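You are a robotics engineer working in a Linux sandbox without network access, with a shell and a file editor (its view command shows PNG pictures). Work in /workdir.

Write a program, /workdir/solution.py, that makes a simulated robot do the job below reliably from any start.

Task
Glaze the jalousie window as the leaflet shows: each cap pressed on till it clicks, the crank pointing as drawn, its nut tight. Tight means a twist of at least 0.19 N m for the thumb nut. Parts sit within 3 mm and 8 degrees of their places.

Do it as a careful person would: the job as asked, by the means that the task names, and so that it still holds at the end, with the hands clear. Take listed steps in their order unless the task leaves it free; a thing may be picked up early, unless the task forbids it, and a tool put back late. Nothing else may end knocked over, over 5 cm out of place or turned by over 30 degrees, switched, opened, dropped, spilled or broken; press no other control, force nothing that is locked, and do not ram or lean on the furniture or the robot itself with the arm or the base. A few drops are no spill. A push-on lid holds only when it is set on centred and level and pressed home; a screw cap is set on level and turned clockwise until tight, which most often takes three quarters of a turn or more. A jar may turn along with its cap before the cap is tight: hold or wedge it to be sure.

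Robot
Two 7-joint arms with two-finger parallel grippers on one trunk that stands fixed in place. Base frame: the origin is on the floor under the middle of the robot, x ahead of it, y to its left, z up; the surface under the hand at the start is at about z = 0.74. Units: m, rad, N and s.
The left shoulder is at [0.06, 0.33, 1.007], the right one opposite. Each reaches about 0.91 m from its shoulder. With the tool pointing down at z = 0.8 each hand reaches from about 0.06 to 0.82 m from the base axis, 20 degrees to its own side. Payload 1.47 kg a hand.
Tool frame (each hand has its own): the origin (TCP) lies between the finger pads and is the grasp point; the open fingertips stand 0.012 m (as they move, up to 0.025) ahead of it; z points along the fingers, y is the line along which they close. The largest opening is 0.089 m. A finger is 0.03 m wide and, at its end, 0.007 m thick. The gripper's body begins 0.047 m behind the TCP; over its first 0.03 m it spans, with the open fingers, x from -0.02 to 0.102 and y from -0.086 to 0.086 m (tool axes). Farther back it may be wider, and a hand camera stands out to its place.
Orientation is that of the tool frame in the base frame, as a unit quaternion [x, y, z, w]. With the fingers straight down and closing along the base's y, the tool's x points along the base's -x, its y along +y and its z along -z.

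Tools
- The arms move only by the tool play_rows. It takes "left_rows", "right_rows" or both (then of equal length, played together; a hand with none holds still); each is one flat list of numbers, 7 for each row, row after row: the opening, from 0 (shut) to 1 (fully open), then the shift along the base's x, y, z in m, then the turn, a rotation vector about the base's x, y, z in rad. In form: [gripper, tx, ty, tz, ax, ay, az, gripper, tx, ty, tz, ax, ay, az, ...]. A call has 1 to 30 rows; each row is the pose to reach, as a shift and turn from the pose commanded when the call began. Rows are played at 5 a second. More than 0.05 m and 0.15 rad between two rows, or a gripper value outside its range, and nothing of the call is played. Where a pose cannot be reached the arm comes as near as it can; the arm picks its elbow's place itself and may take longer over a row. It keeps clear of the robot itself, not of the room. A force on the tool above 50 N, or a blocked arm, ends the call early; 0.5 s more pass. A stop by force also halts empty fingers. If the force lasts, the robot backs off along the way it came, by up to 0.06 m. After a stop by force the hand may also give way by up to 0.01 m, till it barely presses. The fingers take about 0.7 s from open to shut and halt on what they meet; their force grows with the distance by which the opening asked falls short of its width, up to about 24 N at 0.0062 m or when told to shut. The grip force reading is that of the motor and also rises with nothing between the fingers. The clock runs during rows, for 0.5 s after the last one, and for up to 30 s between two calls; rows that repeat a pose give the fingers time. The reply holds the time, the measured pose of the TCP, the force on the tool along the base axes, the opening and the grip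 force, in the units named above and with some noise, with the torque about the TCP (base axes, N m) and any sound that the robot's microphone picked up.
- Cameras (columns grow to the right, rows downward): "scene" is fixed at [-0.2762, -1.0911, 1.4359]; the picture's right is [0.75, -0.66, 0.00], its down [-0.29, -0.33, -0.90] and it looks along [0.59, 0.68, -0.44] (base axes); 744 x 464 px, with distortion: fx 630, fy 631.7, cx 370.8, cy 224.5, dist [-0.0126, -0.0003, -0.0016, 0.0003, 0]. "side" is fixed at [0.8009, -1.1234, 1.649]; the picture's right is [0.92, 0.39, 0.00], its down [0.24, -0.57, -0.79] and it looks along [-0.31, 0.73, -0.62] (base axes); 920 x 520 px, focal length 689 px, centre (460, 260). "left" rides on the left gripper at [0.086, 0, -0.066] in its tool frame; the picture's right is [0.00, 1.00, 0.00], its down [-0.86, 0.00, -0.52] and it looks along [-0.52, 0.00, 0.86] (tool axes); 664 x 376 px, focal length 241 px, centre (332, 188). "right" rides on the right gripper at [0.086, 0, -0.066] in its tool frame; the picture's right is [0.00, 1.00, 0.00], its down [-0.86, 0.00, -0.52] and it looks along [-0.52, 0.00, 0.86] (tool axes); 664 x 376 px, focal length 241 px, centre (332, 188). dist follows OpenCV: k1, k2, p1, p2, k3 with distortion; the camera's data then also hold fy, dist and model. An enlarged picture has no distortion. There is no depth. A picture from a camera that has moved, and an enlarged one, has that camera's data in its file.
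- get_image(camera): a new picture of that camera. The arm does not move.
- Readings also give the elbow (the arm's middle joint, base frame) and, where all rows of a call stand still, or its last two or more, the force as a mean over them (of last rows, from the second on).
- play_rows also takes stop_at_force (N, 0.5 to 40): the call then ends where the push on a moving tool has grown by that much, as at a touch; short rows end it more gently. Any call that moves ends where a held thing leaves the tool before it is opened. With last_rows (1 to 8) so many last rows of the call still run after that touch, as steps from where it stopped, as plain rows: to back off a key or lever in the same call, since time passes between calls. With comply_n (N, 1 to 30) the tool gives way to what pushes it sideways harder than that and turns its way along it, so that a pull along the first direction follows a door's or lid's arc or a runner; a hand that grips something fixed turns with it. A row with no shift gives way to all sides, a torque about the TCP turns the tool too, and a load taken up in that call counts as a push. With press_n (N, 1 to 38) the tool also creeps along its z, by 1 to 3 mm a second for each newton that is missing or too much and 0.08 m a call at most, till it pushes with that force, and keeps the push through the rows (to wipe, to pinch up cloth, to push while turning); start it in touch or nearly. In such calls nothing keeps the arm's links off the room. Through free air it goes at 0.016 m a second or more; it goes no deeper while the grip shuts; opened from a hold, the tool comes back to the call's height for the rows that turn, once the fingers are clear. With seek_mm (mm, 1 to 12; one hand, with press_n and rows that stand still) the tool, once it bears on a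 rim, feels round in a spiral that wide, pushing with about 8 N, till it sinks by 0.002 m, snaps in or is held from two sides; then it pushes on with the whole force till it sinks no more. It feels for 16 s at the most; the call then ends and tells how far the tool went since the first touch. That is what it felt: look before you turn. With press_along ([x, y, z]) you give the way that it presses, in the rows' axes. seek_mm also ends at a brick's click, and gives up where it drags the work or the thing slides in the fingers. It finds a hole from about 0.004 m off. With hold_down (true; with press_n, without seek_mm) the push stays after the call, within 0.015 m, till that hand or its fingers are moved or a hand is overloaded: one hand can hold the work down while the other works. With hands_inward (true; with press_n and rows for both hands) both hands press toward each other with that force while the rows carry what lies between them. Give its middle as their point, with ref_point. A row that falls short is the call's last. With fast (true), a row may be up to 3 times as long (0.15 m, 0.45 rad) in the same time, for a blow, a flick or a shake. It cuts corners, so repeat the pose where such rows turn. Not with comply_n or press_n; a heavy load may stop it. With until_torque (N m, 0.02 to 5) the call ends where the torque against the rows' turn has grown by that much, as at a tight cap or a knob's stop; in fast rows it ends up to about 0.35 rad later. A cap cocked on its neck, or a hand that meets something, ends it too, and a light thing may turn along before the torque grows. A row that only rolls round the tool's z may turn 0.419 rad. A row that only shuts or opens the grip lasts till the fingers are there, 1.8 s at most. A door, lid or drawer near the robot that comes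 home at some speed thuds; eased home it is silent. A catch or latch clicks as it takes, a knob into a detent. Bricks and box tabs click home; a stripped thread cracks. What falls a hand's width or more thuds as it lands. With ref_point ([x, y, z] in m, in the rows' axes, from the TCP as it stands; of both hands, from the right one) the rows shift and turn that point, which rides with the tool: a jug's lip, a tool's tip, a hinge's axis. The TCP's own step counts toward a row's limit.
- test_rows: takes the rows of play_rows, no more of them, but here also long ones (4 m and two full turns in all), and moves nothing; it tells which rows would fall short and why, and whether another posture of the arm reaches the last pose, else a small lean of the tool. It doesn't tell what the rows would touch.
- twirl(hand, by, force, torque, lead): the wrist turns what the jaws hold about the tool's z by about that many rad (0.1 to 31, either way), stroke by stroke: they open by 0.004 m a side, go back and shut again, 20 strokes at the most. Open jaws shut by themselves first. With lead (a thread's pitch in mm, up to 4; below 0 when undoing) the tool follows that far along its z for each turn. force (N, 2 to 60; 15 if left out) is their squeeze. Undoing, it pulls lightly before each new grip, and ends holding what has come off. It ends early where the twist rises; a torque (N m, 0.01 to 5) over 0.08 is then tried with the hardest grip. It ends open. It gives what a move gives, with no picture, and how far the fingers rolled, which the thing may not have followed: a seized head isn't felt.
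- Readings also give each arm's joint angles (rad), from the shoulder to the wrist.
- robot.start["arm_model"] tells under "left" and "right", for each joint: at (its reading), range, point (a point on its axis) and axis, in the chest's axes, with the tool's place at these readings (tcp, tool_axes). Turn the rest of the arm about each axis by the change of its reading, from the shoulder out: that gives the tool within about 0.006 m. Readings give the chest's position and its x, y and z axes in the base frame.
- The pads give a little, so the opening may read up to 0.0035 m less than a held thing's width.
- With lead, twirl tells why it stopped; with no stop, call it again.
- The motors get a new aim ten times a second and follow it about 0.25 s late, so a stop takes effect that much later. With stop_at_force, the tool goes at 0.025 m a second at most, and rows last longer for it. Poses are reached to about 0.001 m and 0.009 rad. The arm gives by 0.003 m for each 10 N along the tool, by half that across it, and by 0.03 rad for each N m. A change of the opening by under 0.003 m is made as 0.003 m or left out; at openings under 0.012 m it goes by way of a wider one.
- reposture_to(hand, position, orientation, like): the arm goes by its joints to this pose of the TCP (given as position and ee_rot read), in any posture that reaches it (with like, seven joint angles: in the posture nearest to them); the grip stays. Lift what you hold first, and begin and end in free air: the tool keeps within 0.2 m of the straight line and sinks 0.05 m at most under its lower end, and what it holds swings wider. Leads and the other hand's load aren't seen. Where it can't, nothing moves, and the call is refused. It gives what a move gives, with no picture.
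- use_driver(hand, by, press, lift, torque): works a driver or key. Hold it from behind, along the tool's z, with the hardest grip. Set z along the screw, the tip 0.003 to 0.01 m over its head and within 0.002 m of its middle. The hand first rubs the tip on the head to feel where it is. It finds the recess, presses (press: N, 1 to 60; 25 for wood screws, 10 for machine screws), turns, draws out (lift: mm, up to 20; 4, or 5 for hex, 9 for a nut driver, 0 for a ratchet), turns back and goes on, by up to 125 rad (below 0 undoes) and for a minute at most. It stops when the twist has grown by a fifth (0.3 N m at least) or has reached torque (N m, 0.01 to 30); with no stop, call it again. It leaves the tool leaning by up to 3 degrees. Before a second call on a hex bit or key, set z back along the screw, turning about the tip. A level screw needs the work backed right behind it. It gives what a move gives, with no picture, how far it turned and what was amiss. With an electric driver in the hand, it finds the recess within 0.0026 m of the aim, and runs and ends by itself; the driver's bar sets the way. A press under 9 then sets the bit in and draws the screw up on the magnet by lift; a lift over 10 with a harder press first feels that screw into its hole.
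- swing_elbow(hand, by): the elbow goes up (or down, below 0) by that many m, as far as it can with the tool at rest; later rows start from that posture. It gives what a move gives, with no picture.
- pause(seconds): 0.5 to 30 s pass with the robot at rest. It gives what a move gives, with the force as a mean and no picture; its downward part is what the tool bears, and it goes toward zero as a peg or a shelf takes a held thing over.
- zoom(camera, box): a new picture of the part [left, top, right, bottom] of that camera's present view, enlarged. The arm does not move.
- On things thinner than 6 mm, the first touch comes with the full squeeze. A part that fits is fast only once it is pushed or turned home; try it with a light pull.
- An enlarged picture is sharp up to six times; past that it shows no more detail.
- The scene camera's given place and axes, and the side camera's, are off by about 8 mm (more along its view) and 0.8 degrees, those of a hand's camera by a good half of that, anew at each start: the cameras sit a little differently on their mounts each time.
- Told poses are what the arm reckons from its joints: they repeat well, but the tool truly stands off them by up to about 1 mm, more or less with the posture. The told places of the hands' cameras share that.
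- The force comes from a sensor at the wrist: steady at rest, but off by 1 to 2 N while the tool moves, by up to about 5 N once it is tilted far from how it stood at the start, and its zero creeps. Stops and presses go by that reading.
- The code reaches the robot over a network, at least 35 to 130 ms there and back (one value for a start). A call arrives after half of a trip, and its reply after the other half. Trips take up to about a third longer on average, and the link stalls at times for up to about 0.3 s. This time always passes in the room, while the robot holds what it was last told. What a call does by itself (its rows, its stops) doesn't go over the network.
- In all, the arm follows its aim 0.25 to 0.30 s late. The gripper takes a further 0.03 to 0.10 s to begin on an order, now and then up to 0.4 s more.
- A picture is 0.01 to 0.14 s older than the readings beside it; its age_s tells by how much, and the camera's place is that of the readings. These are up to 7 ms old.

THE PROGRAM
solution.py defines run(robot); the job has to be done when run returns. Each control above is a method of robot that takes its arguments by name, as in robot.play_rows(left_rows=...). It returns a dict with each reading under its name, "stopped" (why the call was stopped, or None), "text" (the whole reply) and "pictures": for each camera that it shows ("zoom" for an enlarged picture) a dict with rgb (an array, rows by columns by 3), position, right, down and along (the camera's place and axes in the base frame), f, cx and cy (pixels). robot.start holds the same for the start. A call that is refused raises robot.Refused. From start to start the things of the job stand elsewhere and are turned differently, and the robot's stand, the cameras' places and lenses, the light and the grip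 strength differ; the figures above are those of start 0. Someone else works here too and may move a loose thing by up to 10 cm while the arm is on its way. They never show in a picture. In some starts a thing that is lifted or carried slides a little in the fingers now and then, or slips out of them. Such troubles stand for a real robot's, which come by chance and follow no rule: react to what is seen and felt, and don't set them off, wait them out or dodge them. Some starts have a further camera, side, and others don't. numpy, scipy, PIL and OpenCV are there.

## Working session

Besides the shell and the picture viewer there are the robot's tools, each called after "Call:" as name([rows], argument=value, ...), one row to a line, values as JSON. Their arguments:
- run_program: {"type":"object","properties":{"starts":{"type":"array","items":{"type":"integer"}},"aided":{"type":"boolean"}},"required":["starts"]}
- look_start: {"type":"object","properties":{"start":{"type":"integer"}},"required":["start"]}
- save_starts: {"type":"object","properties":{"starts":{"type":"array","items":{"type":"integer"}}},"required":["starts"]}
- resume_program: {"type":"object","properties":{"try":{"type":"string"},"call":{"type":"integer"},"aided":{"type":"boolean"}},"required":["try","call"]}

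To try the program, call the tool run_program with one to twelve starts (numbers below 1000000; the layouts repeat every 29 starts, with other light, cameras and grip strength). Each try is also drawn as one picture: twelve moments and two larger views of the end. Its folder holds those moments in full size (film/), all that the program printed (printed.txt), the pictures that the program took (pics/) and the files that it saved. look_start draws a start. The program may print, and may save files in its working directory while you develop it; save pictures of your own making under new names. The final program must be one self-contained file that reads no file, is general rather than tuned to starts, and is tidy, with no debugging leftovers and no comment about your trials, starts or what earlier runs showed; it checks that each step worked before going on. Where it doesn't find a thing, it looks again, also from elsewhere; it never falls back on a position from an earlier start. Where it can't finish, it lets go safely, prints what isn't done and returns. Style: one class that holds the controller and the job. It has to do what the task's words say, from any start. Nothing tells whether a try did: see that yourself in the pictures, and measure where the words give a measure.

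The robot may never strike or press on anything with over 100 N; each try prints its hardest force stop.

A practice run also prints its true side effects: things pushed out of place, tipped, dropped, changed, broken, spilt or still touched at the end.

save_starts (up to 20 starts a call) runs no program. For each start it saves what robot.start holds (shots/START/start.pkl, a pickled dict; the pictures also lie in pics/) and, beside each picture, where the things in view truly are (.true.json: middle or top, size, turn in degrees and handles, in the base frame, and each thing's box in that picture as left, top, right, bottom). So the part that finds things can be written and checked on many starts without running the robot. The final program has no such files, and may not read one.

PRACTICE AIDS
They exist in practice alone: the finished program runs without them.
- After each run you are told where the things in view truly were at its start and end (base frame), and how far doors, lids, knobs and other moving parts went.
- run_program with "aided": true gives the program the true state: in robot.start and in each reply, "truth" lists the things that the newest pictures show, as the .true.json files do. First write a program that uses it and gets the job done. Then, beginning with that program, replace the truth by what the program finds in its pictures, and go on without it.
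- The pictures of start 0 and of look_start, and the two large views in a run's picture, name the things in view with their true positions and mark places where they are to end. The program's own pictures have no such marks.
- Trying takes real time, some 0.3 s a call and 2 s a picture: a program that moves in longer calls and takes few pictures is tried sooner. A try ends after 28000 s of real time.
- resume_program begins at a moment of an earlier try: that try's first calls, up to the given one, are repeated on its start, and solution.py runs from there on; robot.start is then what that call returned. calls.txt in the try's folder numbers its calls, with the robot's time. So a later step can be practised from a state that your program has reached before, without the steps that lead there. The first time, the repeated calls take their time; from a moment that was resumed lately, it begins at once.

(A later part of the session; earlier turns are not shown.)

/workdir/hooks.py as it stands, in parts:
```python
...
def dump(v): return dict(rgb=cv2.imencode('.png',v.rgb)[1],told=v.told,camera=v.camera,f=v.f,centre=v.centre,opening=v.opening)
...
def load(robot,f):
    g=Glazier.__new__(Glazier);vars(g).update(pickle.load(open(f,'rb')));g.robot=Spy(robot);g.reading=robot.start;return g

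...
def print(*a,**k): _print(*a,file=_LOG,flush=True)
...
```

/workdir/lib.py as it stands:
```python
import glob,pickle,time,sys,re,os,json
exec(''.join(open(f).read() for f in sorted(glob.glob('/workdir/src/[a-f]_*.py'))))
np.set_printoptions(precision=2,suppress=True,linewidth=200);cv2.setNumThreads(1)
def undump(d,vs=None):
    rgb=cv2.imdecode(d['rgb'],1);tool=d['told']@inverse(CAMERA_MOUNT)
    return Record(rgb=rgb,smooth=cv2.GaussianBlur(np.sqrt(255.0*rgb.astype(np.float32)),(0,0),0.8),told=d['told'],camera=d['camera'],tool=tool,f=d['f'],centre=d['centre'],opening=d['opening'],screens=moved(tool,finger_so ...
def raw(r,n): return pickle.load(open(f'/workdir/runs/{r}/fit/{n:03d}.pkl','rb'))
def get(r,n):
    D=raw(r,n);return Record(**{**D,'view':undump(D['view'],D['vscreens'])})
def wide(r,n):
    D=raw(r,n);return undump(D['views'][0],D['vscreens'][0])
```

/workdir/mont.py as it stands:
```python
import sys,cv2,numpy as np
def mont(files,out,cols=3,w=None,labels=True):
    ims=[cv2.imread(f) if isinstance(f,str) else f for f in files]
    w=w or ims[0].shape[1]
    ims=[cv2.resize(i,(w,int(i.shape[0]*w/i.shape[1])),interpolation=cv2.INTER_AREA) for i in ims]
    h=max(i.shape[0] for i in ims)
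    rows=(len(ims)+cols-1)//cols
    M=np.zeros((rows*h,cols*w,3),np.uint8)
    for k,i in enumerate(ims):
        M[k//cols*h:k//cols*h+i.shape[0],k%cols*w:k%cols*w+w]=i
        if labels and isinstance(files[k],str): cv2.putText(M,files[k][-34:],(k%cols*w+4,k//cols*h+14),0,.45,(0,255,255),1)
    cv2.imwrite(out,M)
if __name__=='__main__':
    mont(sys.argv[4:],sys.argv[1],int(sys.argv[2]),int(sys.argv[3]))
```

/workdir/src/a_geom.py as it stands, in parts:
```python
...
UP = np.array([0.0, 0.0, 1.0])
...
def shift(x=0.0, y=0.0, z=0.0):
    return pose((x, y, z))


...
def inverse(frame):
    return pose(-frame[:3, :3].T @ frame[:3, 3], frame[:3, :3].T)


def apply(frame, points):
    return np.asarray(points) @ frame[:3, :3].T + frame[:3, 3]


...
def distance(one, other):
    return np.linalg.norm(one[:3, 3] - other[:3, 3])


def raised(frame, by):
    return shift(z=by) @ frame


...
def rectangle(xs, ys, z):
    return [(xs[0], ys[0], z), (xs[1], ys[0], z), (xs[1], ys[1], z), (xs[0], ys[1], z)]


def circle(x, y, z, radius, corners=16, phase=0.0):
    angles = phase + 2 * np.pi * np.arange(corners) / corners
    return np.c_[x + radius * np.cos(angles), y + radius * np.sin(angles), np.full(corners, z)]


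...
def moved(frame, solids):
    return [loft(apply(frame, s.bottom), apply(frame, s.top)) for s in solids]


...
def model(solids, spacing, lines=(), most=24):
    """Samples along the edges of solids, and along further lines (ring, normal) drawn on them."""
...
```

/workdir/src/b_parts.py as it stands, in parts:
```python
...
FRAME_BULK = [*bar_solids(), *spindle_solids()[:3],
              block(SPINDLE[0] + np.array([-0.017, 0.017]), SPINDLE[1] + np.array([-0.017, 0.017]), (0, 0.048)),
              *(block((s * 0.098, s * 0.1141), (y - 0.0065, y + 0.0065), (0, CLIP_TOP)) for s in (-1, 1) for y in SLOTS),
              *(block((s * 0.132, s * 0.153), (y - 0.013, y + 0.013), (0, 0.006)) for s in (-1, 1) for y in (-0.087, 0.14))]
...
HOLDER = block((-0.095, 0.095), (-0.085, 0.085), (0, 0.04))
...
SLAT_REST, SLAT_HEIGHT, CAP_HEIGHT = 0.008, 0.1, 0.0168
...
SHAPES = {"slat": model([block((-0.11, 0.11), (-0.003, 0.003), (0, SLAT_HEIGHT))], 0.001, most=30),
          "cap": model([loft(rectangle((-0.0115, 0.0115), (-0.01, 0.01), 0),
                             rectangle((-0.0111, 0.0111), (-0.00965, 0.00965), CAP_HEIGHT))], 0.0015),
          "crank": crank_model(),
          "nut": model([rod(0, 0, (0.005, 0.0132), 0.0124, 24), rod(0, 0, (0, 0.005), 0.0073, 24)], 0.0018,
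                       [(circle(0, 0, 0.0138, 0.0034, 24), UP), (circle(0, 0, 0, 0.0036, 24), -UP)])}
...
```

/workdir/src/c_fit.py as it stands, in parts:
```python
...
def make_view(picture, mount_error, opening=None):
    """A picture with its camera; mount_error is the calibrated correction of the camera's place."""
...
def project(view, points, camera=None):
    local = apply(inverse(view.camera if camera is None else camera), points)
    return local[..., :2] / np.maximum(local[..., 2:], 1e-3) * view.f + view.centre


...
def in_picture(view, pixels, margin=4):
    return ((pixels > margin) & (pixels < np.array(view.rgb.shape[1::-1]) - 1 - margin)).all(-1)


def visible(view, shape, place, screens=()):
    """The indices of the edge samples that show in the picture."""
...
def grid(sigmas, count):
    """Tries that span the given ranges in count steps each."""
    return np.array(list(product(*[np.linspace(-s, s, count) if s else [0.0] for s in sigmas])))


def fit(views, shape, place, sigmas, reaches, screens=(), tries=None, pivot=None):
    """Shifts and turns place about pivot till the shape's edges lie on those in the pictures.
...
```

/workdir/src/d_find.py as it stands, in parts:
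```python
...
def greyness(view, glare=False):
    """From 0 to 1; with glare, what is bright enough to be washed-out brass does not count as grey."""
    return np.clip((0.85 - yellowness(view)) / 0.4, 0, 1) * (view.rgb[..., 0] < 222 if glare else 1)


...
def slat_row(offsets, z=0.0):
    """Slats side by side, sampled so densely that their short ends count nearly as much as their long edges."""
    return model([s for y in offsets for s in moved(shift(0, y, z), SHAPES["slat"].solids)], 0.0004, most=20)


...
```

```bash
cd /workdir && ls runs/048_start126/pics | sed -n 1,80p | tr '\n' ' '; rm -f v/a.png; python3 mont.py v/a.png 2 900 runs/048_start126/fit/051.jpg runs/048_start126/fit/057.jpg runs/048_start126/fit/070.jpg runs/048_start126/fit/083.jpg; sed -n 88,103p runs/048_start126/calls.txt | cut -c1-150
```

```text
000_left.json 000_left.png 000_right.json 000_right.png 000_scene.json 000_scene.png 000_side.json 000_side.png 004_left.json 004_left.png 008_zoom.json 008_zoom.png 011_zoom.json 011_zoom.png 012_zoom.json 012_zoom.png 013_left.json 013_left.png 018_right.json 018_right.png 022_zoom.json 022_zoom.png 025_zoom.json 025_zoom.png 026_zoom.json 026_zoom.png 027_right.json 027_right.png 031_left.json 031_left.png 037_right.json 037_right.png 040_left.json 040_left.png 046_right.json 046_right.png 047_zoom.json 047_zoom.png 048_zoom.json 048_zoom.png 050_zoom.json 050_zoom.png 051_zoom.json 051_zoom.png 052_zoom.json 052_zoom.png 054_zoom.json 054_zoom.png 055_zoom.json 055_zoom.png 057_zoom.json 057_zoom.png 058_zoom.json 058_zoom.png 062_right.json 062_right.png 063_zoom.json 063_zoom.png 067_zoom.json 067_zoom.png 084_right.json 084_right.png 085_zoom.json 085_zoom.png 089_zoom.json 089_zoom.png 105_right.json 105_right.png 106_zoom.json 106_zoom.png 113_left.json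 113_left.png 122_left.json 122_left.png 123_zoom.json 123_zoom.png 125_zoom.json 125_zoom.png 138_left.json 138_left.png 88 131.6 s zoom
89 134.2 s test_rows
90 135.6 s play_rows
91 135.6 s test_rows
92 138.6 s play_rows
93 138.7 s get_image
94 140.7 s play_rows
95 142.3 s play_rows
96 145.4 s play_rows
97 146.4 s play_rows
98 147.8 s play_rows
99 147.8 s test_rows
100 150.8 s play_rows
101 150.9 s get_image
102 151.1 s zoom
103 153.4 s play_rows
```

View /workdir/v/a.png

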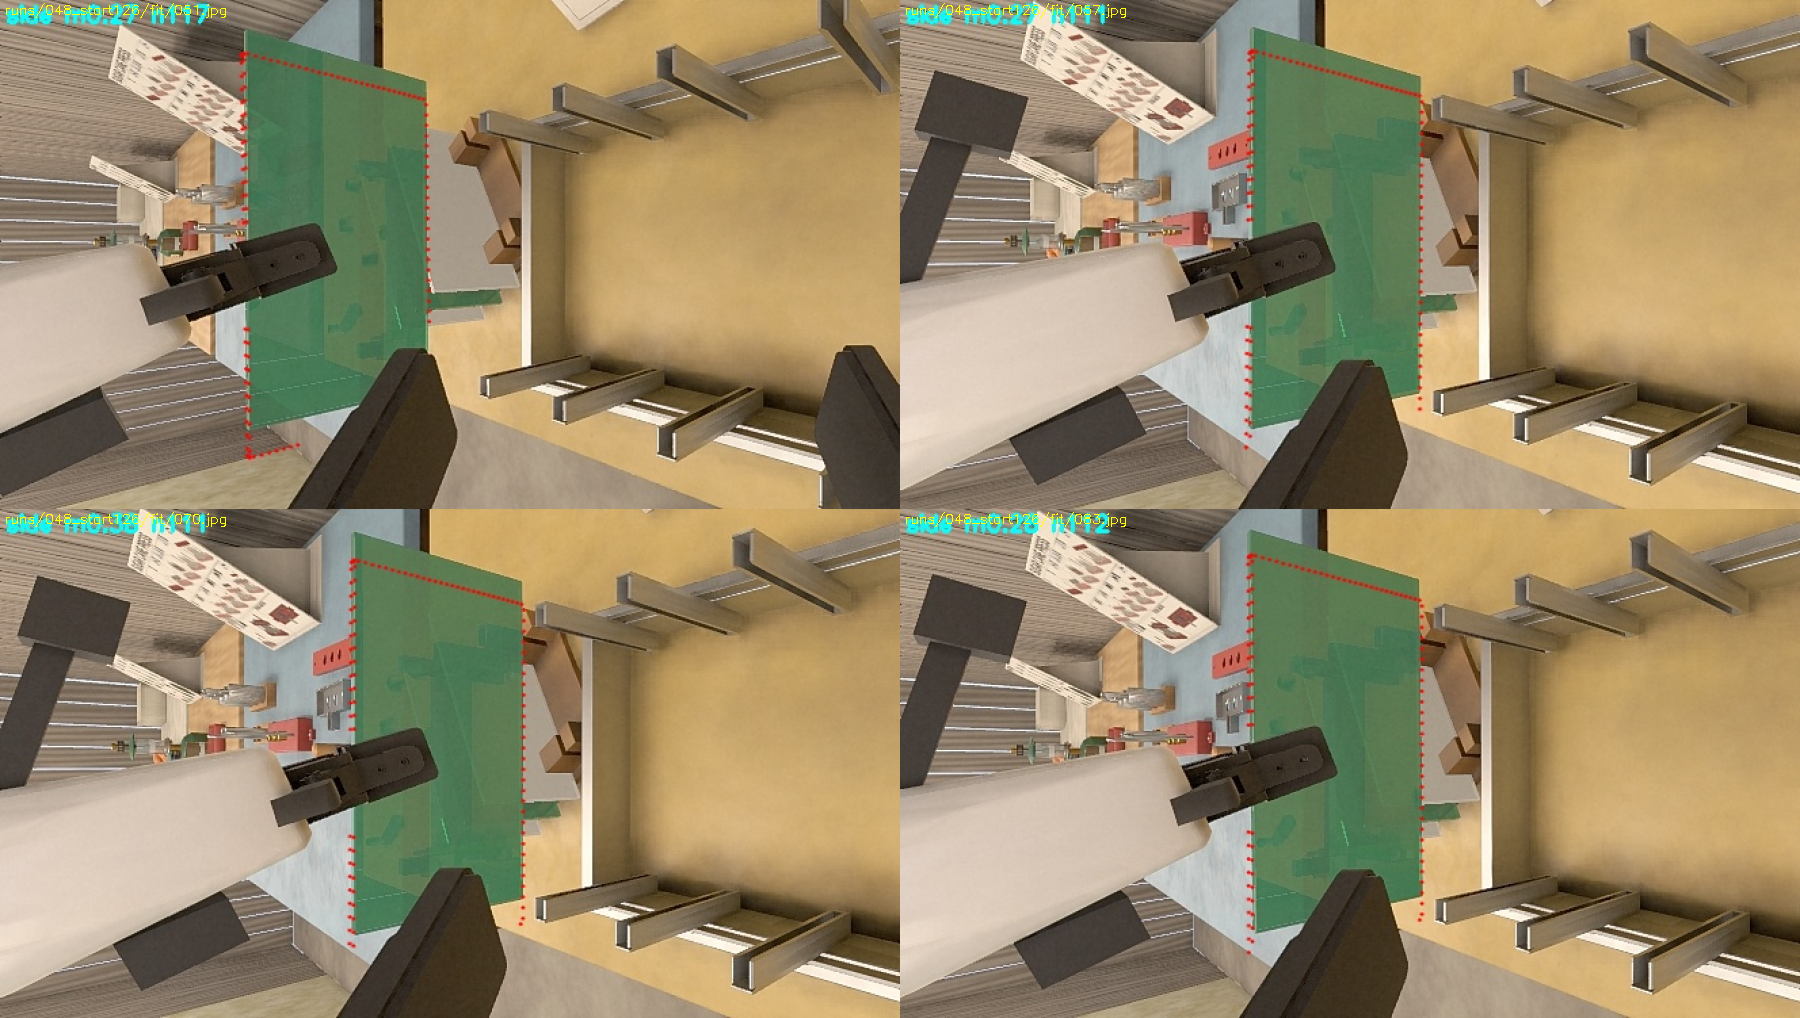

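```bash
cd /workdir && cat > t43.py <<'E'
exec(open('lib.py').read())
r='048_start126'
G=pickle.load(open(f'runs/{r}/clearing_the_frame.pkl','rb'))
J=json.load(open(f'runs/{r}/pics/113_left.json'));print(J)
rgb=cv2.imread(f'runs/{r}/pics/113_left.png')[...,::-1]
v=make_view(dict(J,rgb=rgb),G['mount_error']['left'],0.021)
slat=next(s for s in G['racked'] if s.colour=='green');print([(s.offset,s.colour) for s in G['racked']])
scr=moved(G['frame'],FRAME_BULK)+moved(G['holder'],[HOLDER])+[x for s in G['racked'] if s is not slat for x in moved(s.place,SHAPES['slat'].solids)]
im=cv2.resize(rgb[...,::-1].copy(),None,fx=2.5,fy=2.5,interpolation=cv2.INTER_CUBIC)
for x in (0,-.011,.011):
    f=fit([v], slat_row([0]), slat.place @ shift(x), [0.004, 0.004, 0.0005, 0.01, 0.002, 0.02],(0.006, 0.003, 0.0015), scr, grid([0.005, 0.004, 0, 0, 0, 0.02], 5),slat.place @ shift(z=SLAT_HEIGHT))
    print(x,f.merit,f.seen,(inverse(slat.place)@f.place)[:3,3]*1e3)
m=slat_row([0])
for u in project(v,apply(slat.place,m.points[visible(v,m,slat.place,scr)])): cv2.circle(im,tuple(((u+.5)*2.5).astype(int)),1,(0,0,255),-1)
cv2.imwrite('v/a.png',im)
E
rm -f v/a.png; python3 t43.py
```

```text
{'position': [0.6877, 0.2724, 1.037], 'right': [0.5266, -0.8501, 0.0011], 'down': [-0.8342, -0.5165, 0.1932], 'along': [-0.1637, -0.1027, -0.9811], 'f': 241.4, 'cx': 332.0, 'cy': 188.0, 'age_s': 0.042}
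[(np.float64(-0.06), 'green'), (np.float64(-0.02), 'frosted'), (np.float64(0.02), 'green'), (np.float64(0.06), 'frosted')]
0 0.27820203362337037 110 [-0.69 -0.38 -0.03]
-0.011 0.3892989174729171 105 [-14.2   -0.45   0.04]
0.011 0.31617215592685977 107 [10.11 -0.31  0.  ]
```

View /workdir/v/a.png

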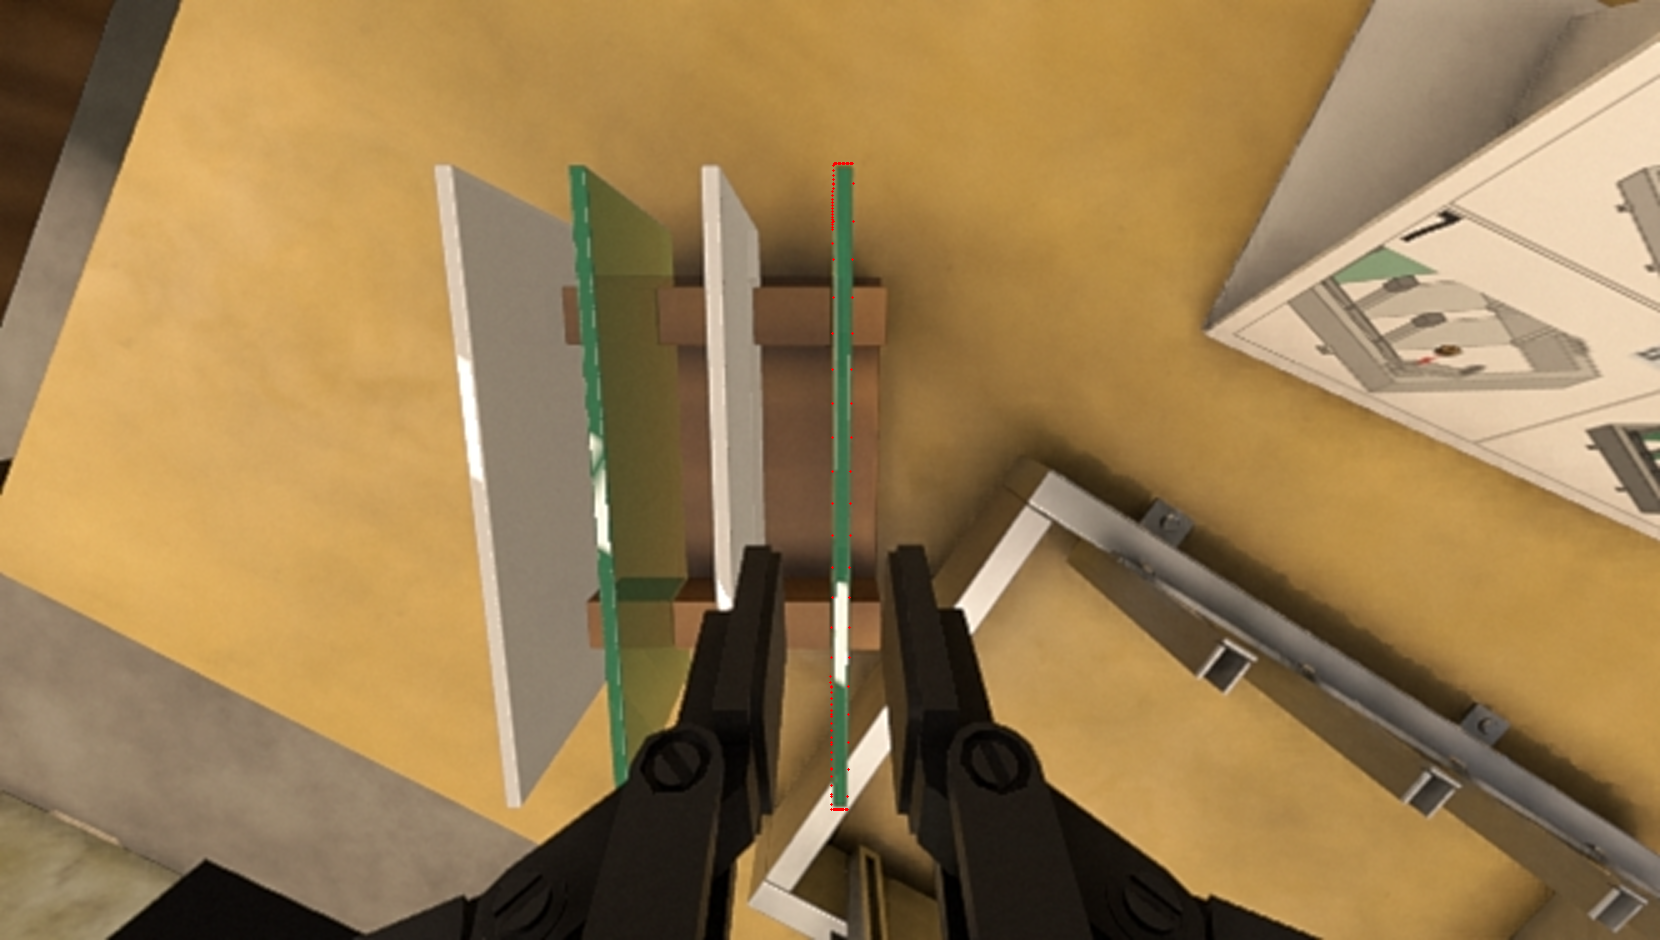

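```bash
cd /workdir && cat > t44.py <<'E'
exec(open('lib.py').read())
TOP=model([],0.0004,[(np.array(rectangle((-0.11,0.11),(-0.003,0.003),SLAT_HEIGHT)),UP)],most=20)
rows=[]
for d in sorted(glob.glob('runs/04[48]_start*')):
    try: G=pickle.load(open(f'{d}/clearing_the_frame.pkl','rb'))
    except Exception: continue
    for j in sorted(glob.glob(f'{d}/pics/*_left.json')):
        J=json.load(open(j))
        if not 0.98<J['position'][2]<1.08: continue
        v=make_view(dict(J,rgb=cv2.imread(j[:-4]+'png')[...,::-1]),G['mount_error']['left'],0.021)
        for slat in G['racked']:
            L=inverse(slat.place)@v.tool
            if abs(L[1,3])<0.003 and abs(L[0,3])<0.03 and abs(L[1,1])>0.999:
                scr=moved(G['frame'],FRAME_BULK)+moved(G['holder'],[HOLDER])
                out=[]
                for shape in (slat_row([0]),TOP):
                    F=[fit([v], shape, slat.place @ shift(x), [0.004, 0.004, 0.0005, 0.01, 0.002, 0.02],(0.006, 0.003, 0.0015), scr, grid([0.005, 0.004, 0, 0, 0, 0.02], 5),slat.place @ shift(z=SLAT_HEIGHT)) for x in (0,-.011,.011)]
                    out.append([(f.merit,(inverse(slat.place)@f.place@shift(z=.1))[0,3]*1e3) for f in F])
                f=fit([v], TOP, slat.place, [0.004, 0.004, 0.005, 0.01, 0.002, 0.02],(0.006, 0.003, 0.0015), scr, grid([0.005, 0.004, 0, 0, 0, 0.02], 5),slat.place @ shift(z=SLAT_HEIGHT))
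                print(d[5:],j[-13:-10],slat.colour[:2],' | '.join(' '.join(f'{m:.2f}/{x:5.1f}' for m,x in o) for o in out),f'free z {f.merit:.2f}',(inverse(slat.place)@f.place@shift(z=.1))[[0,2],3]*1e3-[0,100])
E
export OMP_NUM_THREADS=1 OPENBLAS_NUM_THREADS=1; python3 t44.py > t44.out; wc -l t44.out; awk 'NR%2==0' t44.out | cut -c1-150
```

```text
98 t44.out
044_start87 193 gr 0.54/ -0.3 0.32/-12.4 0.31/ 11.0 | 0.54/ -0.3 0.32/-12.4 0.31/ 11.0 free z 0.57 [-0.3   0.36]
044_start87 253 fr 0.56/ -0.4 0.36/-11.0 0.36/ 11.0 | 0.56/ -0.4 0.36/-11.0 0.36/ 11.0 free z 0.65 [-0.41  0.76]
044_start88 213 gr 0.28/  0.0 0.26/-11.1 0.26/ 11.0 | 0.28/  0.0 0.26/-11.1 0.26/ 11.0 free z 0.31 [ 0.54 -1.92]
044_start88 270 fr 0.48/ -0.2 0.50/-11.0 0.43/ 10.9 | 0.47/ -0.2 0.36/-11.0 0.36/ 11.0 free z 0.49 [ 0.17 -0.84]
044_start89 180 gr 0.53/  0.2 0.32/-12.9 0.25/ 11.0 | 0.53/  0.2 0.32/-12.9 0.25/ 11.0 free z 0.54 [0.23 0.26]
044_start89 240 fr 0.59/ -0.0 0.34/-11.1 0.29/ 10.9 | 0.65/ -0.1 0.30/-11.2 0.29/ 11.0 free z 0.66 [-0.05  0.3 ]
044_start90 261 gr 0.51/  0.6 0.29/-10.8 0.28/ 11.0 | 0.51/  0.6 0.29/-10.8 0.28/ 11.0 free z 0.52 [ 0.59 -0.61]
044_start90 314 fr 0.75/  0.2 0.41/-11.0 0.41/ 11.0 | 0.75/  0.2 0.41/-11.0 0.41/ 11.0 free z 0.76 [ 0.17 -0.26]
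044_start91 184 gr 0.62/ -0.1 0.32/-11.5 0.33/ 10.6 | 0.62/ -0.1 0.32/-11.5 0.33/ 10.6 free z 0.62 [-0.11  0.23]
044_start91 245 fr 0.64/ -0.6 0.32/-10.6 0.31/ 11.0 | 0.63/ -0.6 0.31/-10.5 0.30/ 11.0 free z 0.63 [-0.62 -0.28]
044_start92 248 gr 0.51/  0.8 0.28/-11.1 0.28/ 10.5 | 0.51/  0.8 0.28/-11.1 0.28/ 10.5 free z 0.57 [0.79 0.66]
044_start92 303 fr 0.66/  0.3 0.52/-11.0 0.45/ 11.0 | 0.61/  0.3 0.36/-11.0 0.37/ 11.0 free z 0.67 [0.26 0.68]
044_start93 222 gr 0.59/ -0.1 0.31/-11.1 0.30/ 11.0 | 0.59/ -0.1 0.31/-11.1 0.30/ 11.0 free z 0.60 [-0.07 -0.27]
044_start93 278 fr 0.64/  0.0 0.32/-11.0 0.33/ 11.0 | 0.64/  0.0 0.32/-11.0 0.33/ 11.0 free z 0.64 [ 0.01 -0.15]
044_start94 172 gr 0.48/  0.1 0.30/-10.8 0.35/ 12.3 | 0.48/  0.1 0.30/-10.8 0.35/ 12.3 free z 0.48 [0.14 0.4 ]
044_start94 232 fr 0.60/ -0.4 0.39/-10.0 0.47/ 12.0 | 0.60/ -0.4 0.39/-10.0 0.47/ 12.0 free z 0.69 [-0.3   0.65]
044_start95 235 gr 0.50/  0.3 0.28/-10.1 0.25/ 11.1 | 0.50/  0.3 0.28/-10.1 0.25/ 11.1 free z 0.50 [ 0.33 -0.03]
044_start95 290 fr 0.62/ -0.3 0.35/-10.9 0.35/ 11.1 | 0.62/ -0.3 0.35/-10.9 0.35/ 11.1 free z 0.65 [-0.31  0.21]
044_start96 160 gr 0.66/ -0.3 0.39/-11.6 0.33/ 11.0 | 0.66/ -0.3 0.39/-11.6 0.33/ 11.0 free z 0.66 [-0.29 -0.27]
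044_start96 218 fr 0.62/ -0.2 0.30/-11.0 0.30/ 11.0 | 0.62/ -0.2 0.30/-11.0 0.30/ 11.0 free z 0.65 [-0.23 -0.39]
044_start97 194 gr 0.40/  0.3 0.29/ -8.4 0.25/ 10.9 | 0.40/  0.3 0.29/ -8.4 0.25/ 10.9 free z 0.47 [ 0.21 -0.85]
044_start97 252 fr 0.61/  0.1 0.37/-11.0 0.37/ 11.0 | 0.61/  0.1 0.37/-11.0 0.37/ 11.0 free z 0.65 [ 0.11 -0.51]
044_start98 243 gr 0.47/  0.6 0.27/-11.0 0.26/ 11.0 | 0.47/  0.6 0.27/-11.0 0.26/ 11.0 free z 0.52 [ 0.57 -0.67]
044_start98 301 fr 0.51/ -0.5 0.30/-11.0 0.30/ 11.0 | 0.51/ -0.5 0.30/-11.0 0.30/ 11.0 free z 0.62 [-0.33 -0.72]
048_start100 220 gr 0.37/ -0.2 0.40/-11.0 0.31/ 11.0 | 0.35/ -0.2 0.28/-11.0 0.28/ 11.0 free z 0.36 [ 0.02 -0.95]
048_start100 278 fr 0.72/  0.1 0.43/-12.8 0.39/ 11.0 | 0.72/  0.1 0.43/-12.8 0.39/ 11.0 free z 0.73 [ 0.04 -0.1 ]
048_start101 212 gr 0.45/  0.5 0.34/-11.3 0.26/ 10.9 | 0.55/  0.5 0.28/-11.0 0.28/ 11.0 free z 0.56 [ 0.46 -0.42]
048_start101 269 fr 0.39/ -0.2 0.28/-12.1 0.25/ 10.7 | 0.50/ -0.2 0.29/-11.0 0.29/ 11.0 free z 0.60 [-0.15 -0.64]
048_start118 176 gr 0.52/  0.2 0.37/-11.1 0.35/ 11.0 | 0.50/  0.2 0.29/-11.0 0.27/ 10.9 free z 0.50 [ 0.17 -0.2 ]
048_start118 247 fr 0.69/ -0.7 0.44/-15.7 0.38/ 12.6 | 0.69/ -0.7 0.44/-15.7 0.38/ 12.6 free z 0.71 [-0.62  0.13]
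048_start119 264 gr 0.38/ -0.2 0.23/ -9.9 0.36/  6.7 | 0.38/ -0.2 0.23/ -9.9 0.36/  6.7 free z 0.38 [-0.07 -0.67]
048_start119 318 fr 0.55/  5.5 0.36/-11.0 0.55/  5.8 | 0.55/  5.5 0.36/-11.0 0.55/  5.8 free z 0.76 [ 0.72 -5.73]
048_start120 182 gr 0.50/  1.6 0.26/-11.0 0.26/  9.5 | 0.50/  1.6 0.26/-11.0 0.27/  9.4 free z 0.49 [ 1.55 -0.12]
048_start120 240 fr 0.63/  0.2 0.37/-11.0 0.37/ 11.0 | 0.62/  0.2 0.34/-11.0 0.35/ 11.0 free z 0.64 [0.27 0.25]
048_start122 217 gr 0.62/ -0.2 0.45/-11.0 0.41/ 12.5 | 0.65/ -0.2 0.32/-13.7 0.37/ 12.6 free z 0.65 [-0.17 -0.09]
048_start122 273 fr 0.60/  0.1 0.39/-11.1 0.31/ 10.9 | 0.65/  0.1 0.30/-11.0 0.30/ 11.0 free z 0.65 [0.08 0.13]
048_start126 113 gr 0.28/ -0.7 0.39/-14.2 0.32/ 10.1 | 0.33/ -0.7 0.34/-15.9 0.36/ 10.1 free z 0.53 [-0.26 -1.61]
048_start126 245 gr 0.40/ -0.7 0.32/-11.0 0.27/ 11.3 | 0.39/ -0.7 0.26/-11.0 0.26/ 11.2 free z 0.53 [-0.24 -1.7 ]
048_start126 301 fr 0.48/  0.5 0.33/-10.7 0.33/ 11.0 | 0.48/  0.5 0.33/-10.7 0.33/ 11.0 free z 0.65 [-0.45 -1.1 ]
048_start127 280 gr 0.40/  0.3 0.37/-11.1 0.29/ 11.1 | 0.48/  0.3 0.28/-11.2 0.30/ 11.1 free z 0.49 [0.3  0.02]
048_start127 337 fr 0.62/  0.7 0.48/-11.0 0.42/ 10.9 | 0.61/  0.7 0.35/-10.4 0.35/ 11.0 free z 0.61 [ 0.72 -0.01]
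048_start128 195 gr 0.34/  0.2 0.26/-11.0 0.26/ 11.0 | 0.34/  0.2 0.26/-11.0 0.26/ 11.0 free z 0.37 [ 0.26 -0.45]
048_start128 252 fr 0.65/ -0.1 0.42/-11.0 0.43/ 10.7 | 0.65/ -0.1 0.42/-11.0 0.43/ 10.7 free z 0.67 [-0.21  0.23]
048_start129 229 gr 0.26/ -0.4 0.25/-11.0 0.24/ 11.0 | 0.26/ -0.4 0.25/-11.0 0.24/ 11.0 free z 0.27 [-0.34 -0.14]
048_start129 287 fr 0.65/ -0.7 0.44/ -9.1 0.42/ 11.0 | 0.65/ -0.7 0.44/ -9.1 0.42/ 11.0 free z 0.64 [-0.61  0.22]
048_start130 186 gr 0.44/ -1.2 0.23/-10.6 0.23/ 11.0 | 0.44/ -1.2 0.23/-10.6 0.23/ 11.0 free z 0.54 [-1.24  0.73]
048_start130 242 fr 0.51/ -1.2 0.24/-11.0 0.26/ 11.0 | 0.51/ -1.2 0.24/-11.0 0.26/ 11.0 free z 0.54 [-1.25  0.51]
048_start99 200 gr 0.64/  0.1 0.44/-11.1 0.44/ 11.5 | 0.62/  0.1 0.33/-11.0 0.34/ 11.5 free z 0.64 [0.09 0.27]
048_start99 259 fr 0.59/ -0.2 0.43/-11.5 0.35/ 10.8 | 0.70/ -0.2 0.38/-10.7 0.37/ 11.0 free z 0.72 [-0.11  0.21]
```

```bash
cd /workdir && cat > t44.py <<'E'
exec(open('lib.py').read())
TOP=model([],0.0004,[(np.array(rectangle((-0.11,0.11),(-0.003,0.003),SLAT_HEIGHT)),UP)],most=20)
rows=[]
for d in sorted(glob.glob('runs/04[48]_start*')):
    try: G=pickle.load(open(f'{d}/clearing_the_frame.pkl','rb'))
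    except Exception: continue
    for j in sorted(glob.glob(f'{d}/pics/*_left.json')):
        J=json.load(open(j))
        if not 0.98<J['position'][2]<1.08: continue
        v=make_view(dict(J,rgb=cv2.imread(j[:-4]+'png')[...,::-1]),G['mount_error']['left'],0.021)
        for slat in G['racked']:
            L=inverse(slat.place)@v.tool
            if abs(L[1,3])<0.003 and abs(L[0,3])<0.03 and abs(L[1,1])>0.999:
                scr=moved(G['frame'],FRAME_BULK)+moved(G['holder'],[HOLDER])
                F=[fit([v], TOP, slat.place @ shift(x), [0.004, 0.004, 0.0015, 0.001, 0.001, 0.02],(0.006, 0.003, 0.0015), scr, grid([0.005, 0.004, 0.002, 0, 0, 0.02], 5),slat.place @ shift(z=SLAT_HEIGHT)) for x in (0,-.011,.011,-.022,.022,-.04,.04)]
                out=[(f.merit,(inverse(slat.place)@f.place@shift(z=.1))[0,3]*1e3) for f in F]
                f=F[0]
                def tableshare(P):
                    px=project(v,apply(P,[(x,0,SLAT_HEIGHT) for x in np.linspace(-.105,.105,43)]));u,w=np.round(px[in_picture(v,px)]).astype(int).T
                    return int((greyness(v)[w,u]<0.5).sum())
                rows.append((out[0][0]-max(o[0] for o in out[1:] if abs(o[1])>4),f'{d[5:]} {j[-13:-10]} {slat.colour[:2]} '+' '.join(f'{m:.2f}/{x:5.1f}' for m,x in out)+f' z {((inverse(slat.place)@f.place@shift(z=.1))[2,3]-.1)*1e3:.1f} table {[tableshare(f.place@shift(x)) for x in (0,-.015,.015,-.03,.03)]}',out[0][0],tableshare(f.place)))
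for r in sorted(rows)[:14]: print(r[1])
print('lowest merit');
for r in sorted(rows,key=lambda r:r[2])[:6]: print(r[1])
print('table');
for r in sorted(rows,key=lambda r:-r[3])[:6]: print(r[1])
E
export OMP_NUM_THREADS=1 OPENBLAS_NUM_THREADS=1; python3 t44.py
```

```text
048_start129 229 gr 0.27/ -0.4 0.24/-11.0 0.24/ 11.0 0.25/-22.0 0.37/ 20.6 0.24/-40.8 0.32/ 40.0 z -0.0 table [0, 0, 3, 0, 6]
044_start88 213 gr 0.31/  0.8 0.25/-11.1 0.26/ 11.0 0.23/-21.5 0.25/ 22.0 0.40/-45.6 0.22/ 40.0 z -1.4 table [0, 3, 3, 6, 6]
044_start88 183 gr 0.28/  2.0 0.23/-11.0 0.23/ 11.0 0.23/-22.0 0.23/ 22.0 0.36/-45.4 0.22/ 39.2 z -0.3 table [0, 3, 3, 6, 6]
048_start126 215 gr 0.31/ -1.1 0.38/-11.2 0.30/  8.6 0.27/-19.2 0.25/ 19.7 0.22/-40.3 0.26/ 40.2 z 0.0 table [2, 0, 5, 3, 8]
048_start129 200 gr 0.24/ -0.3 0.22/-11.0 0.22/ 11.1 0.22/-22.0 0.31/ 19.3 0.31/-36.3 0.29/ 40.0 z -0.0 table [0, 0, 2, 0, 5]
048_start100 220 gr 0.35/ -0.2 0.27/-11.0 0.28/ 11.0 0.27/-22.0 0.40/ 21.1 0.23/-40.0 0.26/ 39.5 z -0.1 table [0, 0, 2, 0, 5]
044_start88 270 fr 0.46/  0.0 0.36/-11.0 0.36/ 11.0 0.34/-22.0 0.34/ 22.0 0.48/-45.1 0.29/ 40.0 z -0.5 table [0, 2, 2, 5, 5]
048_start100 191 gr 0.37/ -0.1 0.28/-11.0 0.31/ 10.6 0.28/-22.0 0.39/ 19.3 0.33/-35.2 0.36/ 39.4 z -0.1 table [0, 0, 3, 0, 6]
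048_start127 254 gr 0.34/  0.7 0.29/-11.6 0.26/ 11.0 0.24/-18.6 0.27/ 20.8 0.27/-35.6 0.34/ 44.9 z -0.1 table [0, 2, 2, 2, 5]
048_start119 318 fr 0.55/ -0.7 0.36/-11.0 0.54/  6.1 0.34/-21.5 0.35/ 21.9 0.30/-40.0 0.32/ 40.0 z -0.1 table [0, 0, 2, 0, 5]
044_start94 172 gr 0.48/  0.1 0.30/-11.2 0.35/ 12.0 0.47/-20.4 0.27/ 22.0 0.26/-40.0 0.44/ 42.9 z 0.3 table [0, 0, 2, 0, 5]
048_start119 264 gr 0.38/ -0.2 0.23/ -9.9 0.37/  7.0 0.25/-20.7 0.20/ 22.0 0.20/-40.6 0.25/ 34.0 z -0.1 table [0, 0, 2, 0, 5]
048_start119 348 fr 0.54/  5.1 0.37/ -8.4 0.53/  6.2 0.32/-22.0 0.38/ 22.5 0.30/-39.9 0.30/ 40.0 z -0.7 table [1, 0, 4, 0, 7]
044_start88 243 fr 0.51/  0.1 0.38/-11.0 0.38/ 11.0 0.36/-21.1 0.36/ 22.0 0.50/-45.4 0.32/ 40.0 z -0.6 table [0, 3, 2, 6, 5]
lowest merit
048_start129 200 gr 0.24/ -0.3 0.22/-11.0 0.22/ 11.1 0.22/-22.0 0.31/ 19.3 0.31/-36.3 0.29/ 40.0 z -0.0 table [0, 0, 2, 0, 5]
048_start129 229 gr 0.27/ -0.4 0.24/-11.0 0.24/ 11.0 0.25/-22.0 0.37/ 20.6 0.24/-40.8 0.32/ 40.0 z -0.0 table [0, 0, 3, 0, 6]
044_start88 183 gr 0.28/  2.0 0.23/-11.0 0.23/ 11.0 0.23/-22.0 0.23/ 22.0 0.36/-45.4 0.22/ 39.2 z -0.3 table [0, 3, 3, 6, 6]
048_start126 215 gr 0.31/ -1.1 0.38/-11.2 0.30/  8.6 0.27/-19.2 0.25/ 19.7 0.22/-40.3 0.26/ 40.2 z 0.0 table [2, 0, 5, 3, 8]
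044_start88 213 gr 0.31/  0.8 0.25/-11.1 0.26/ 11.0 0.23/-21.5 0.25/ 22.0 0.40/-45.6 0.22/ 40.0 z -1.4 table [0, 3, 3, 6, 6]
048_start127 254 gr 0.34/  0.7 0.29/-11.6 0.26/ 11.0 0.24/-18.6 0.27/ 20.8 0.27/-35.6 0.34/ 44.9 z -0.1 table [0, 2, 2, 2, 5]
table
048_start126 215 gr 0.31/ -1.1 0.38/-11.2 0.30/  8.6 0.27/-19.2 0.25/ 19.7 0.22/-40.3 0.26/ 40.2 z 0.0 table [2, 0, 5, 3, 8]
048_start119 348 fr 0.54/  5.1 0.37/ -8.4 0.53/  6.2 0.32/-22.0 0.38/ 22.5 0.30/-39.9 0.30/ 40.0 z -0.7 table [1, 0, 4, 0, 7]
044_start87 162 gr 0.43/ -0.3 0.33/ -7.4 0.22/ 11.0 0.22/-21.7 0.26/ 19.7 0.27/-36.2 0.24/ 40.0 z 0.1 table [0, 1, 2, 1, 5]
044_start87 193 gr 0.57/ -0.3 0.33/-12.4 0.31/ 10.9 0.39/-20.8 0.28/ 22.0 0.35/-42.5 0.34/ 36.8 z 0.3 table [0, 2, 2, 3, 5]
044_start87 223 fr 0.65/ -0.4 0.44/-13.8 0.35/ 11.0 0.34/-21.9 0.34/ 22.0 0.42/-38.4 0.42/ 40.0 z 0.6 table [0, 2, 2, 2, 5]
044_start87 253 fr 0.65/ -0.4 0.36/-11.0 0.36/ 11.0 0.40/-26.4 0.34/ 22.0 0.38/-36.1 0.44/ 40.0 z 0.7 table [0, 2, 2, 5, 5]
```

```bash
cd /workdir && cat > t45.py <<'E'
exec(open('lib.py').read())
part=int(sys.argv[1]);rng=np.random.default_rng(part)
cases=[]
for d in sorted(glob.glob('runs/04[48]_start*'))[part::2]:
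    L=open(f'{d}/log.txt').read()
    by={}
    for n,c,m,dd in re.findall(r'fit#(\d+) \[(\d+)\] side m(\S+) n\d+ d \[(.*?)\]',L): by.setdefault(c,[]).append((int(n),float(m)))
    for c,v in by.items():
        if len(v)==5: cases.append((d[5:],v))
print(len(cases))
out=[]
t0=time.time()
for r,v in cases[::2]:
    D=raw(r,v[0][0]);view=undump(D['views'][0],D['vscreens'][0]);place=D['place']
    old=max(((raw(r,n)['found'],m) for n,m in v),key=lambda f:f[1]-3*distance(f[0],place))
    F=[fit([view], SHAPES["slat"], guess, [0.006, 0.001, 0.008, 0.005, 0.08, 0.005], (0.016, 0.005, 0.002),D['screens'], grid([0.008, 0, 0.008, 0, 0.1, 0], 9), guess @ shift(z=0.08))
       for guess in (raised(place,-sag)@shift(x) for sag in (0,-.012,.012,.024,.036) for x in (0,-.014,.014,-.028,.028))]
    out.append((r,v[0][0],old[1],[(f.merit,f.seen,(inverse(old[0])@f.place@shift(z=.05))[[0,2],3]*1e3-[0,50],distance(f.place,place)) for f in F]))
pickle.dump(out,open(f't45_{part}.pkl','wb'));print((time.time()-t0)/len(out))
E
export OMP_NUM_THREADS=1 OPENBLAS_NUM_THREADS=1; (timeout 550 python3 t45.py 0 & timeout 550 python3 t45.py 1; wait)
cat > t45b.py <<'E'
import pickle,numpy as np
np.set_printoptions(precision=1,suppress=True)
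O=pickle.load(open('t45_0.pkl','rb'))+pickle.load(open('t45_1.pkl','rb'))
rows=[]
for r,n,m,F in O:
    good=[f for f in F if abs(f[2]).max()<3];bad=[f for f in F if abs(f[2]).max()>=3]
    g=max(good,key=lambda f:f[0]) if good else (0,0,0,0);b=max(bad,key=lambda f:f[0])
    rows.append((g[0]-b[0],f'{r} {n} old {m:.2f} good {g[0]:.2f} n{g[1]} bad {b[0]:.2f} n{b[1]} {b[2]}',g[0]))
for x in sorted(rows)[:25]: print(x[1])
print(len(rows),np.percentile([x[2] for x in rows],[0,2,10,50,90]))
E
python3 t45b.py
```

```text
147
0.7373701817280537
148
0.7415274123887758
048_start126 51 old 0.27 good 0.27 n117 bad 0.43 n121 [13.5 -0.6]
048_start126 64 old 0.25 good 0.25 n117 bad 0.39 n122 [15.5 -0. ]
048_start126 144 old 0.27 good 0.27 n58 bad 0.38 n127 [11.8  1.2]
048_start126 77 old 0.25 good 0.25 n119 bad 0.35 n123 [17.2 -0.3]
044_start94 79 old 0.29 good 0.29 n58 bad 0.39 n117 [-11.9   1.1]
044_start92 55 old 0.19 good 0.19 n60 bad 0.28 n120 [11.9  0.3]
048_start120 138 old 0.26 good 0.26 n59 bad 0.34 n112 [12.2 -2.2]
044_start97 67 old 0.24 good 0.24 n60 bad 0.29 n99 [-11.3   0.3]
044_start88 81 old 0.28 good 0.28 n60 bad 0.32 n90 [-11.    0.1]
044_start95 67 old 0.28 good 0.28 n58 bad 0.32 n93 [-11.1   0.7]
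048_start128 97 old 0.31 good 0.31 n58 bad 0.35 n127 [11.8 -0.1]
048_start118 96 old 0.34 good 0.34 n58 bad 0.37 n110 [12.2  1.3]
048_start100 108 old 0.30 good 0.30 n58 bad 0.33 n114 [-11.    0.1]
044_start92 95 old 0.35 good 0.35 n59 bad 0.36 n90 [ 5.2 -0.1]
044_start97 109 old 0.41 good 0.41 n59 bad 0.42 n127 [12.   0.1]
044_start87 51 old 0.35 good 0.35 n59 bad 0.36 n97 [-11.3  -0.1]
044_start96 88 old 0.42 good 0.42 n59 bad 0.43 n89 [5.5 0.9]
044_start90 70 old 0.30 good 0.30 n59 bad 0.31 n127 [11.7 -0. ]
048_start129 138 old 0.40 good 0.40 n116 bad 0.40 n108 [-15.1   0. ]
044_start93 65 old 0.29 good 0.29 n62 bad 0.30 n108 [12.  -0.1]
048_start129 123 old 0.32 good 0.32 n59 bad 0.32 n128 [11.  -0.7]
048_start100 150 old 0.47 good 0.47 n61 bad 0.47 n128 [12.1  0.1]
044_start91 59 old 0.32 good 0.32 n60 bad 0.31 n110 [12.1  0.1]
044_start89 58 old 0.41 good 0.41 n58 bad 0.40 n100 [12.2 -0. ]
048_start130 68 old 0.34 good 0.34 n59 bad 0.32 n102 [-11.6   0. ]
148 [0.2 0.3 0.3 0.4 0.6]
```

```bash
cd /workdir && cat > t45b.py <<'E'
import pickle,numpy as np
np.set_printoptions(precision=1,suppress=True)
O=pickle.load(open('t45_0.pkl','rb'))+pickle.load(open('t45_1.pkl','rb'))
rows=[];seated=[]
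for r,n,m,F in O:
    good=[f for f in F if abs(f[2]).max()<3];bad=[f for f in F if abs(f[2]).max()>=3]
    g=max(good,key=lambda f:f[0]) if good else (0,0,0,0);b=max(bad,key=lambda f:f[0])
    if g[1]>80: rows.append((g[0]-b[0],f'{r} {n} old {m:.2f} good {g[0]:.2f} n{g[1]} bad {b[0]:.2f} n{b[1]} {b[2]}',g[0]))
    else:
        bz=max([f for f in F[::5] if abs(f[2][1])>3],key=lambda f:f[0],default=(0,0,0));seated.append((g[0],bz[0],r,n))
for x in sorted(rows)[:22]: print(x[1])
print(len(rows),np.percentile([x[2] for x in rows],[0,2,10,50,90])*100)
print([(round(a,2),round(b,2),r,n) for a,b,r,n in sorted(seated)[:12]],max(s[1] for s in seated))
E
python3 t45b.py
```

```text
048_start126 51 old 0.27 good 0.27 n117 bad 0.43 n121 [13.5 -0.6]
048_start126 64 old 0.25 good 0.25 n117 bad 0.39 n122 [15.5 -0. ]
048_start126 77 old 0.25 good 0.25 n119 bad 0.35 n123 [17.2 -0.3]
048_start129 138 old 0.40 good 0.40 n116 bad 0.40 n108 [-15.1   0. ]
048_start126 201 old 0.45 good 0.45 n110 bad 0.41 n105 [-14.2   1.6]
048_start129 96 old 0.35 good 0.35 n116 bad 0.31 n93 [  0.3 -37.8]
048_start127 164 old 0.36 good 0.36 n118 bad 0.32 n118 [32.8  0. ]
044_start93 53 old 0.33 good 0.33 n118 bad 0.29 n101 [-33.5   0.4]
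044_start98 64 old 0.41 good 0.41 n122 bad 0.36 n104 [  0.1 -47.2]
044_start93 122 old 0.37 good 0.37 n119 bad 0.32 n117 [0.  4.9]
048_start101 80 old 0.36 good 0.36 n115 bad 0.31 n115 [-0.2 -5.7]
044_start88 138 old 0.39 good 0.39 n108 bad 0.33 n107 [-0.1  3.6]
048_start130 56 old 0.36 good 0.36 n115 bad 0.30 n92 [-30.6   0.5]
044_start98 106 old 0.46 good 0.46 n121 bad 0.40 n112 [-11.7   0. ]
048_start127 191 old 0.52 good 0.52 n111 bad 0.46 n107 [-13.6  -0. ]
044_start98 79 old 0.33 good 0.33 n121 bad 0.26 n129 [23.6  0.1]
048_start122 118 old 0.41 good 0.41 n114 bad 0.33 n120 [15.9  0.2]
044_start95 55 old 0.42 good 0.42 n120 bad 0.34 n127 [26.3 -0.1]
048_start122 160 old 0.40 good 0.40 n113 bad 0.32 n118 [12.2  0.2]
044_start88 111 old 0.39 good 0.39 n106 bad 0.30 n120 [13.1 -0.1]
044_start92 83 old 0.34 good 0.34 n125 bad 0.25 n120 [  0.1 -30.5]
048_start101 122 old 0.36 good 0.36 n113 bad 0.28 n119 [14.4  0.7]
99 [24.7 27.3 35.8 43.3 51.2]
[(np.float64(0.19), np.float64(0.09), '044_start92', 55), (np.float64(0.24), np.float64(0.07), '044_start97', 67), (np.float64(0.26), np.float64(0.13), '048_start120', 138), (np.float64(0.27), np.float64(0.09), '048_start126', 144), (np.float64(0.28), np.float64(0.2), '044_start88', 81), (np.float64(0.28), np.float64(0.14), '044_start95', 67), (np.float64(0.29), np.float64(0.02), '044_start94', 79), (np.float64(0.29), np.float64(0.22), '044_start93', 65), (np.float64(0.3), np.float64(0.09), '044_start90', 70), (np.float64(0.3), np.float64(0.16), '048_start100', 108), (np.float64(0.31), np.float64(0.23), '048_start128', 97), (np.float64(0.32), np.float64(0.08), '044_start91', 59)] 0.24632311844349414
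```

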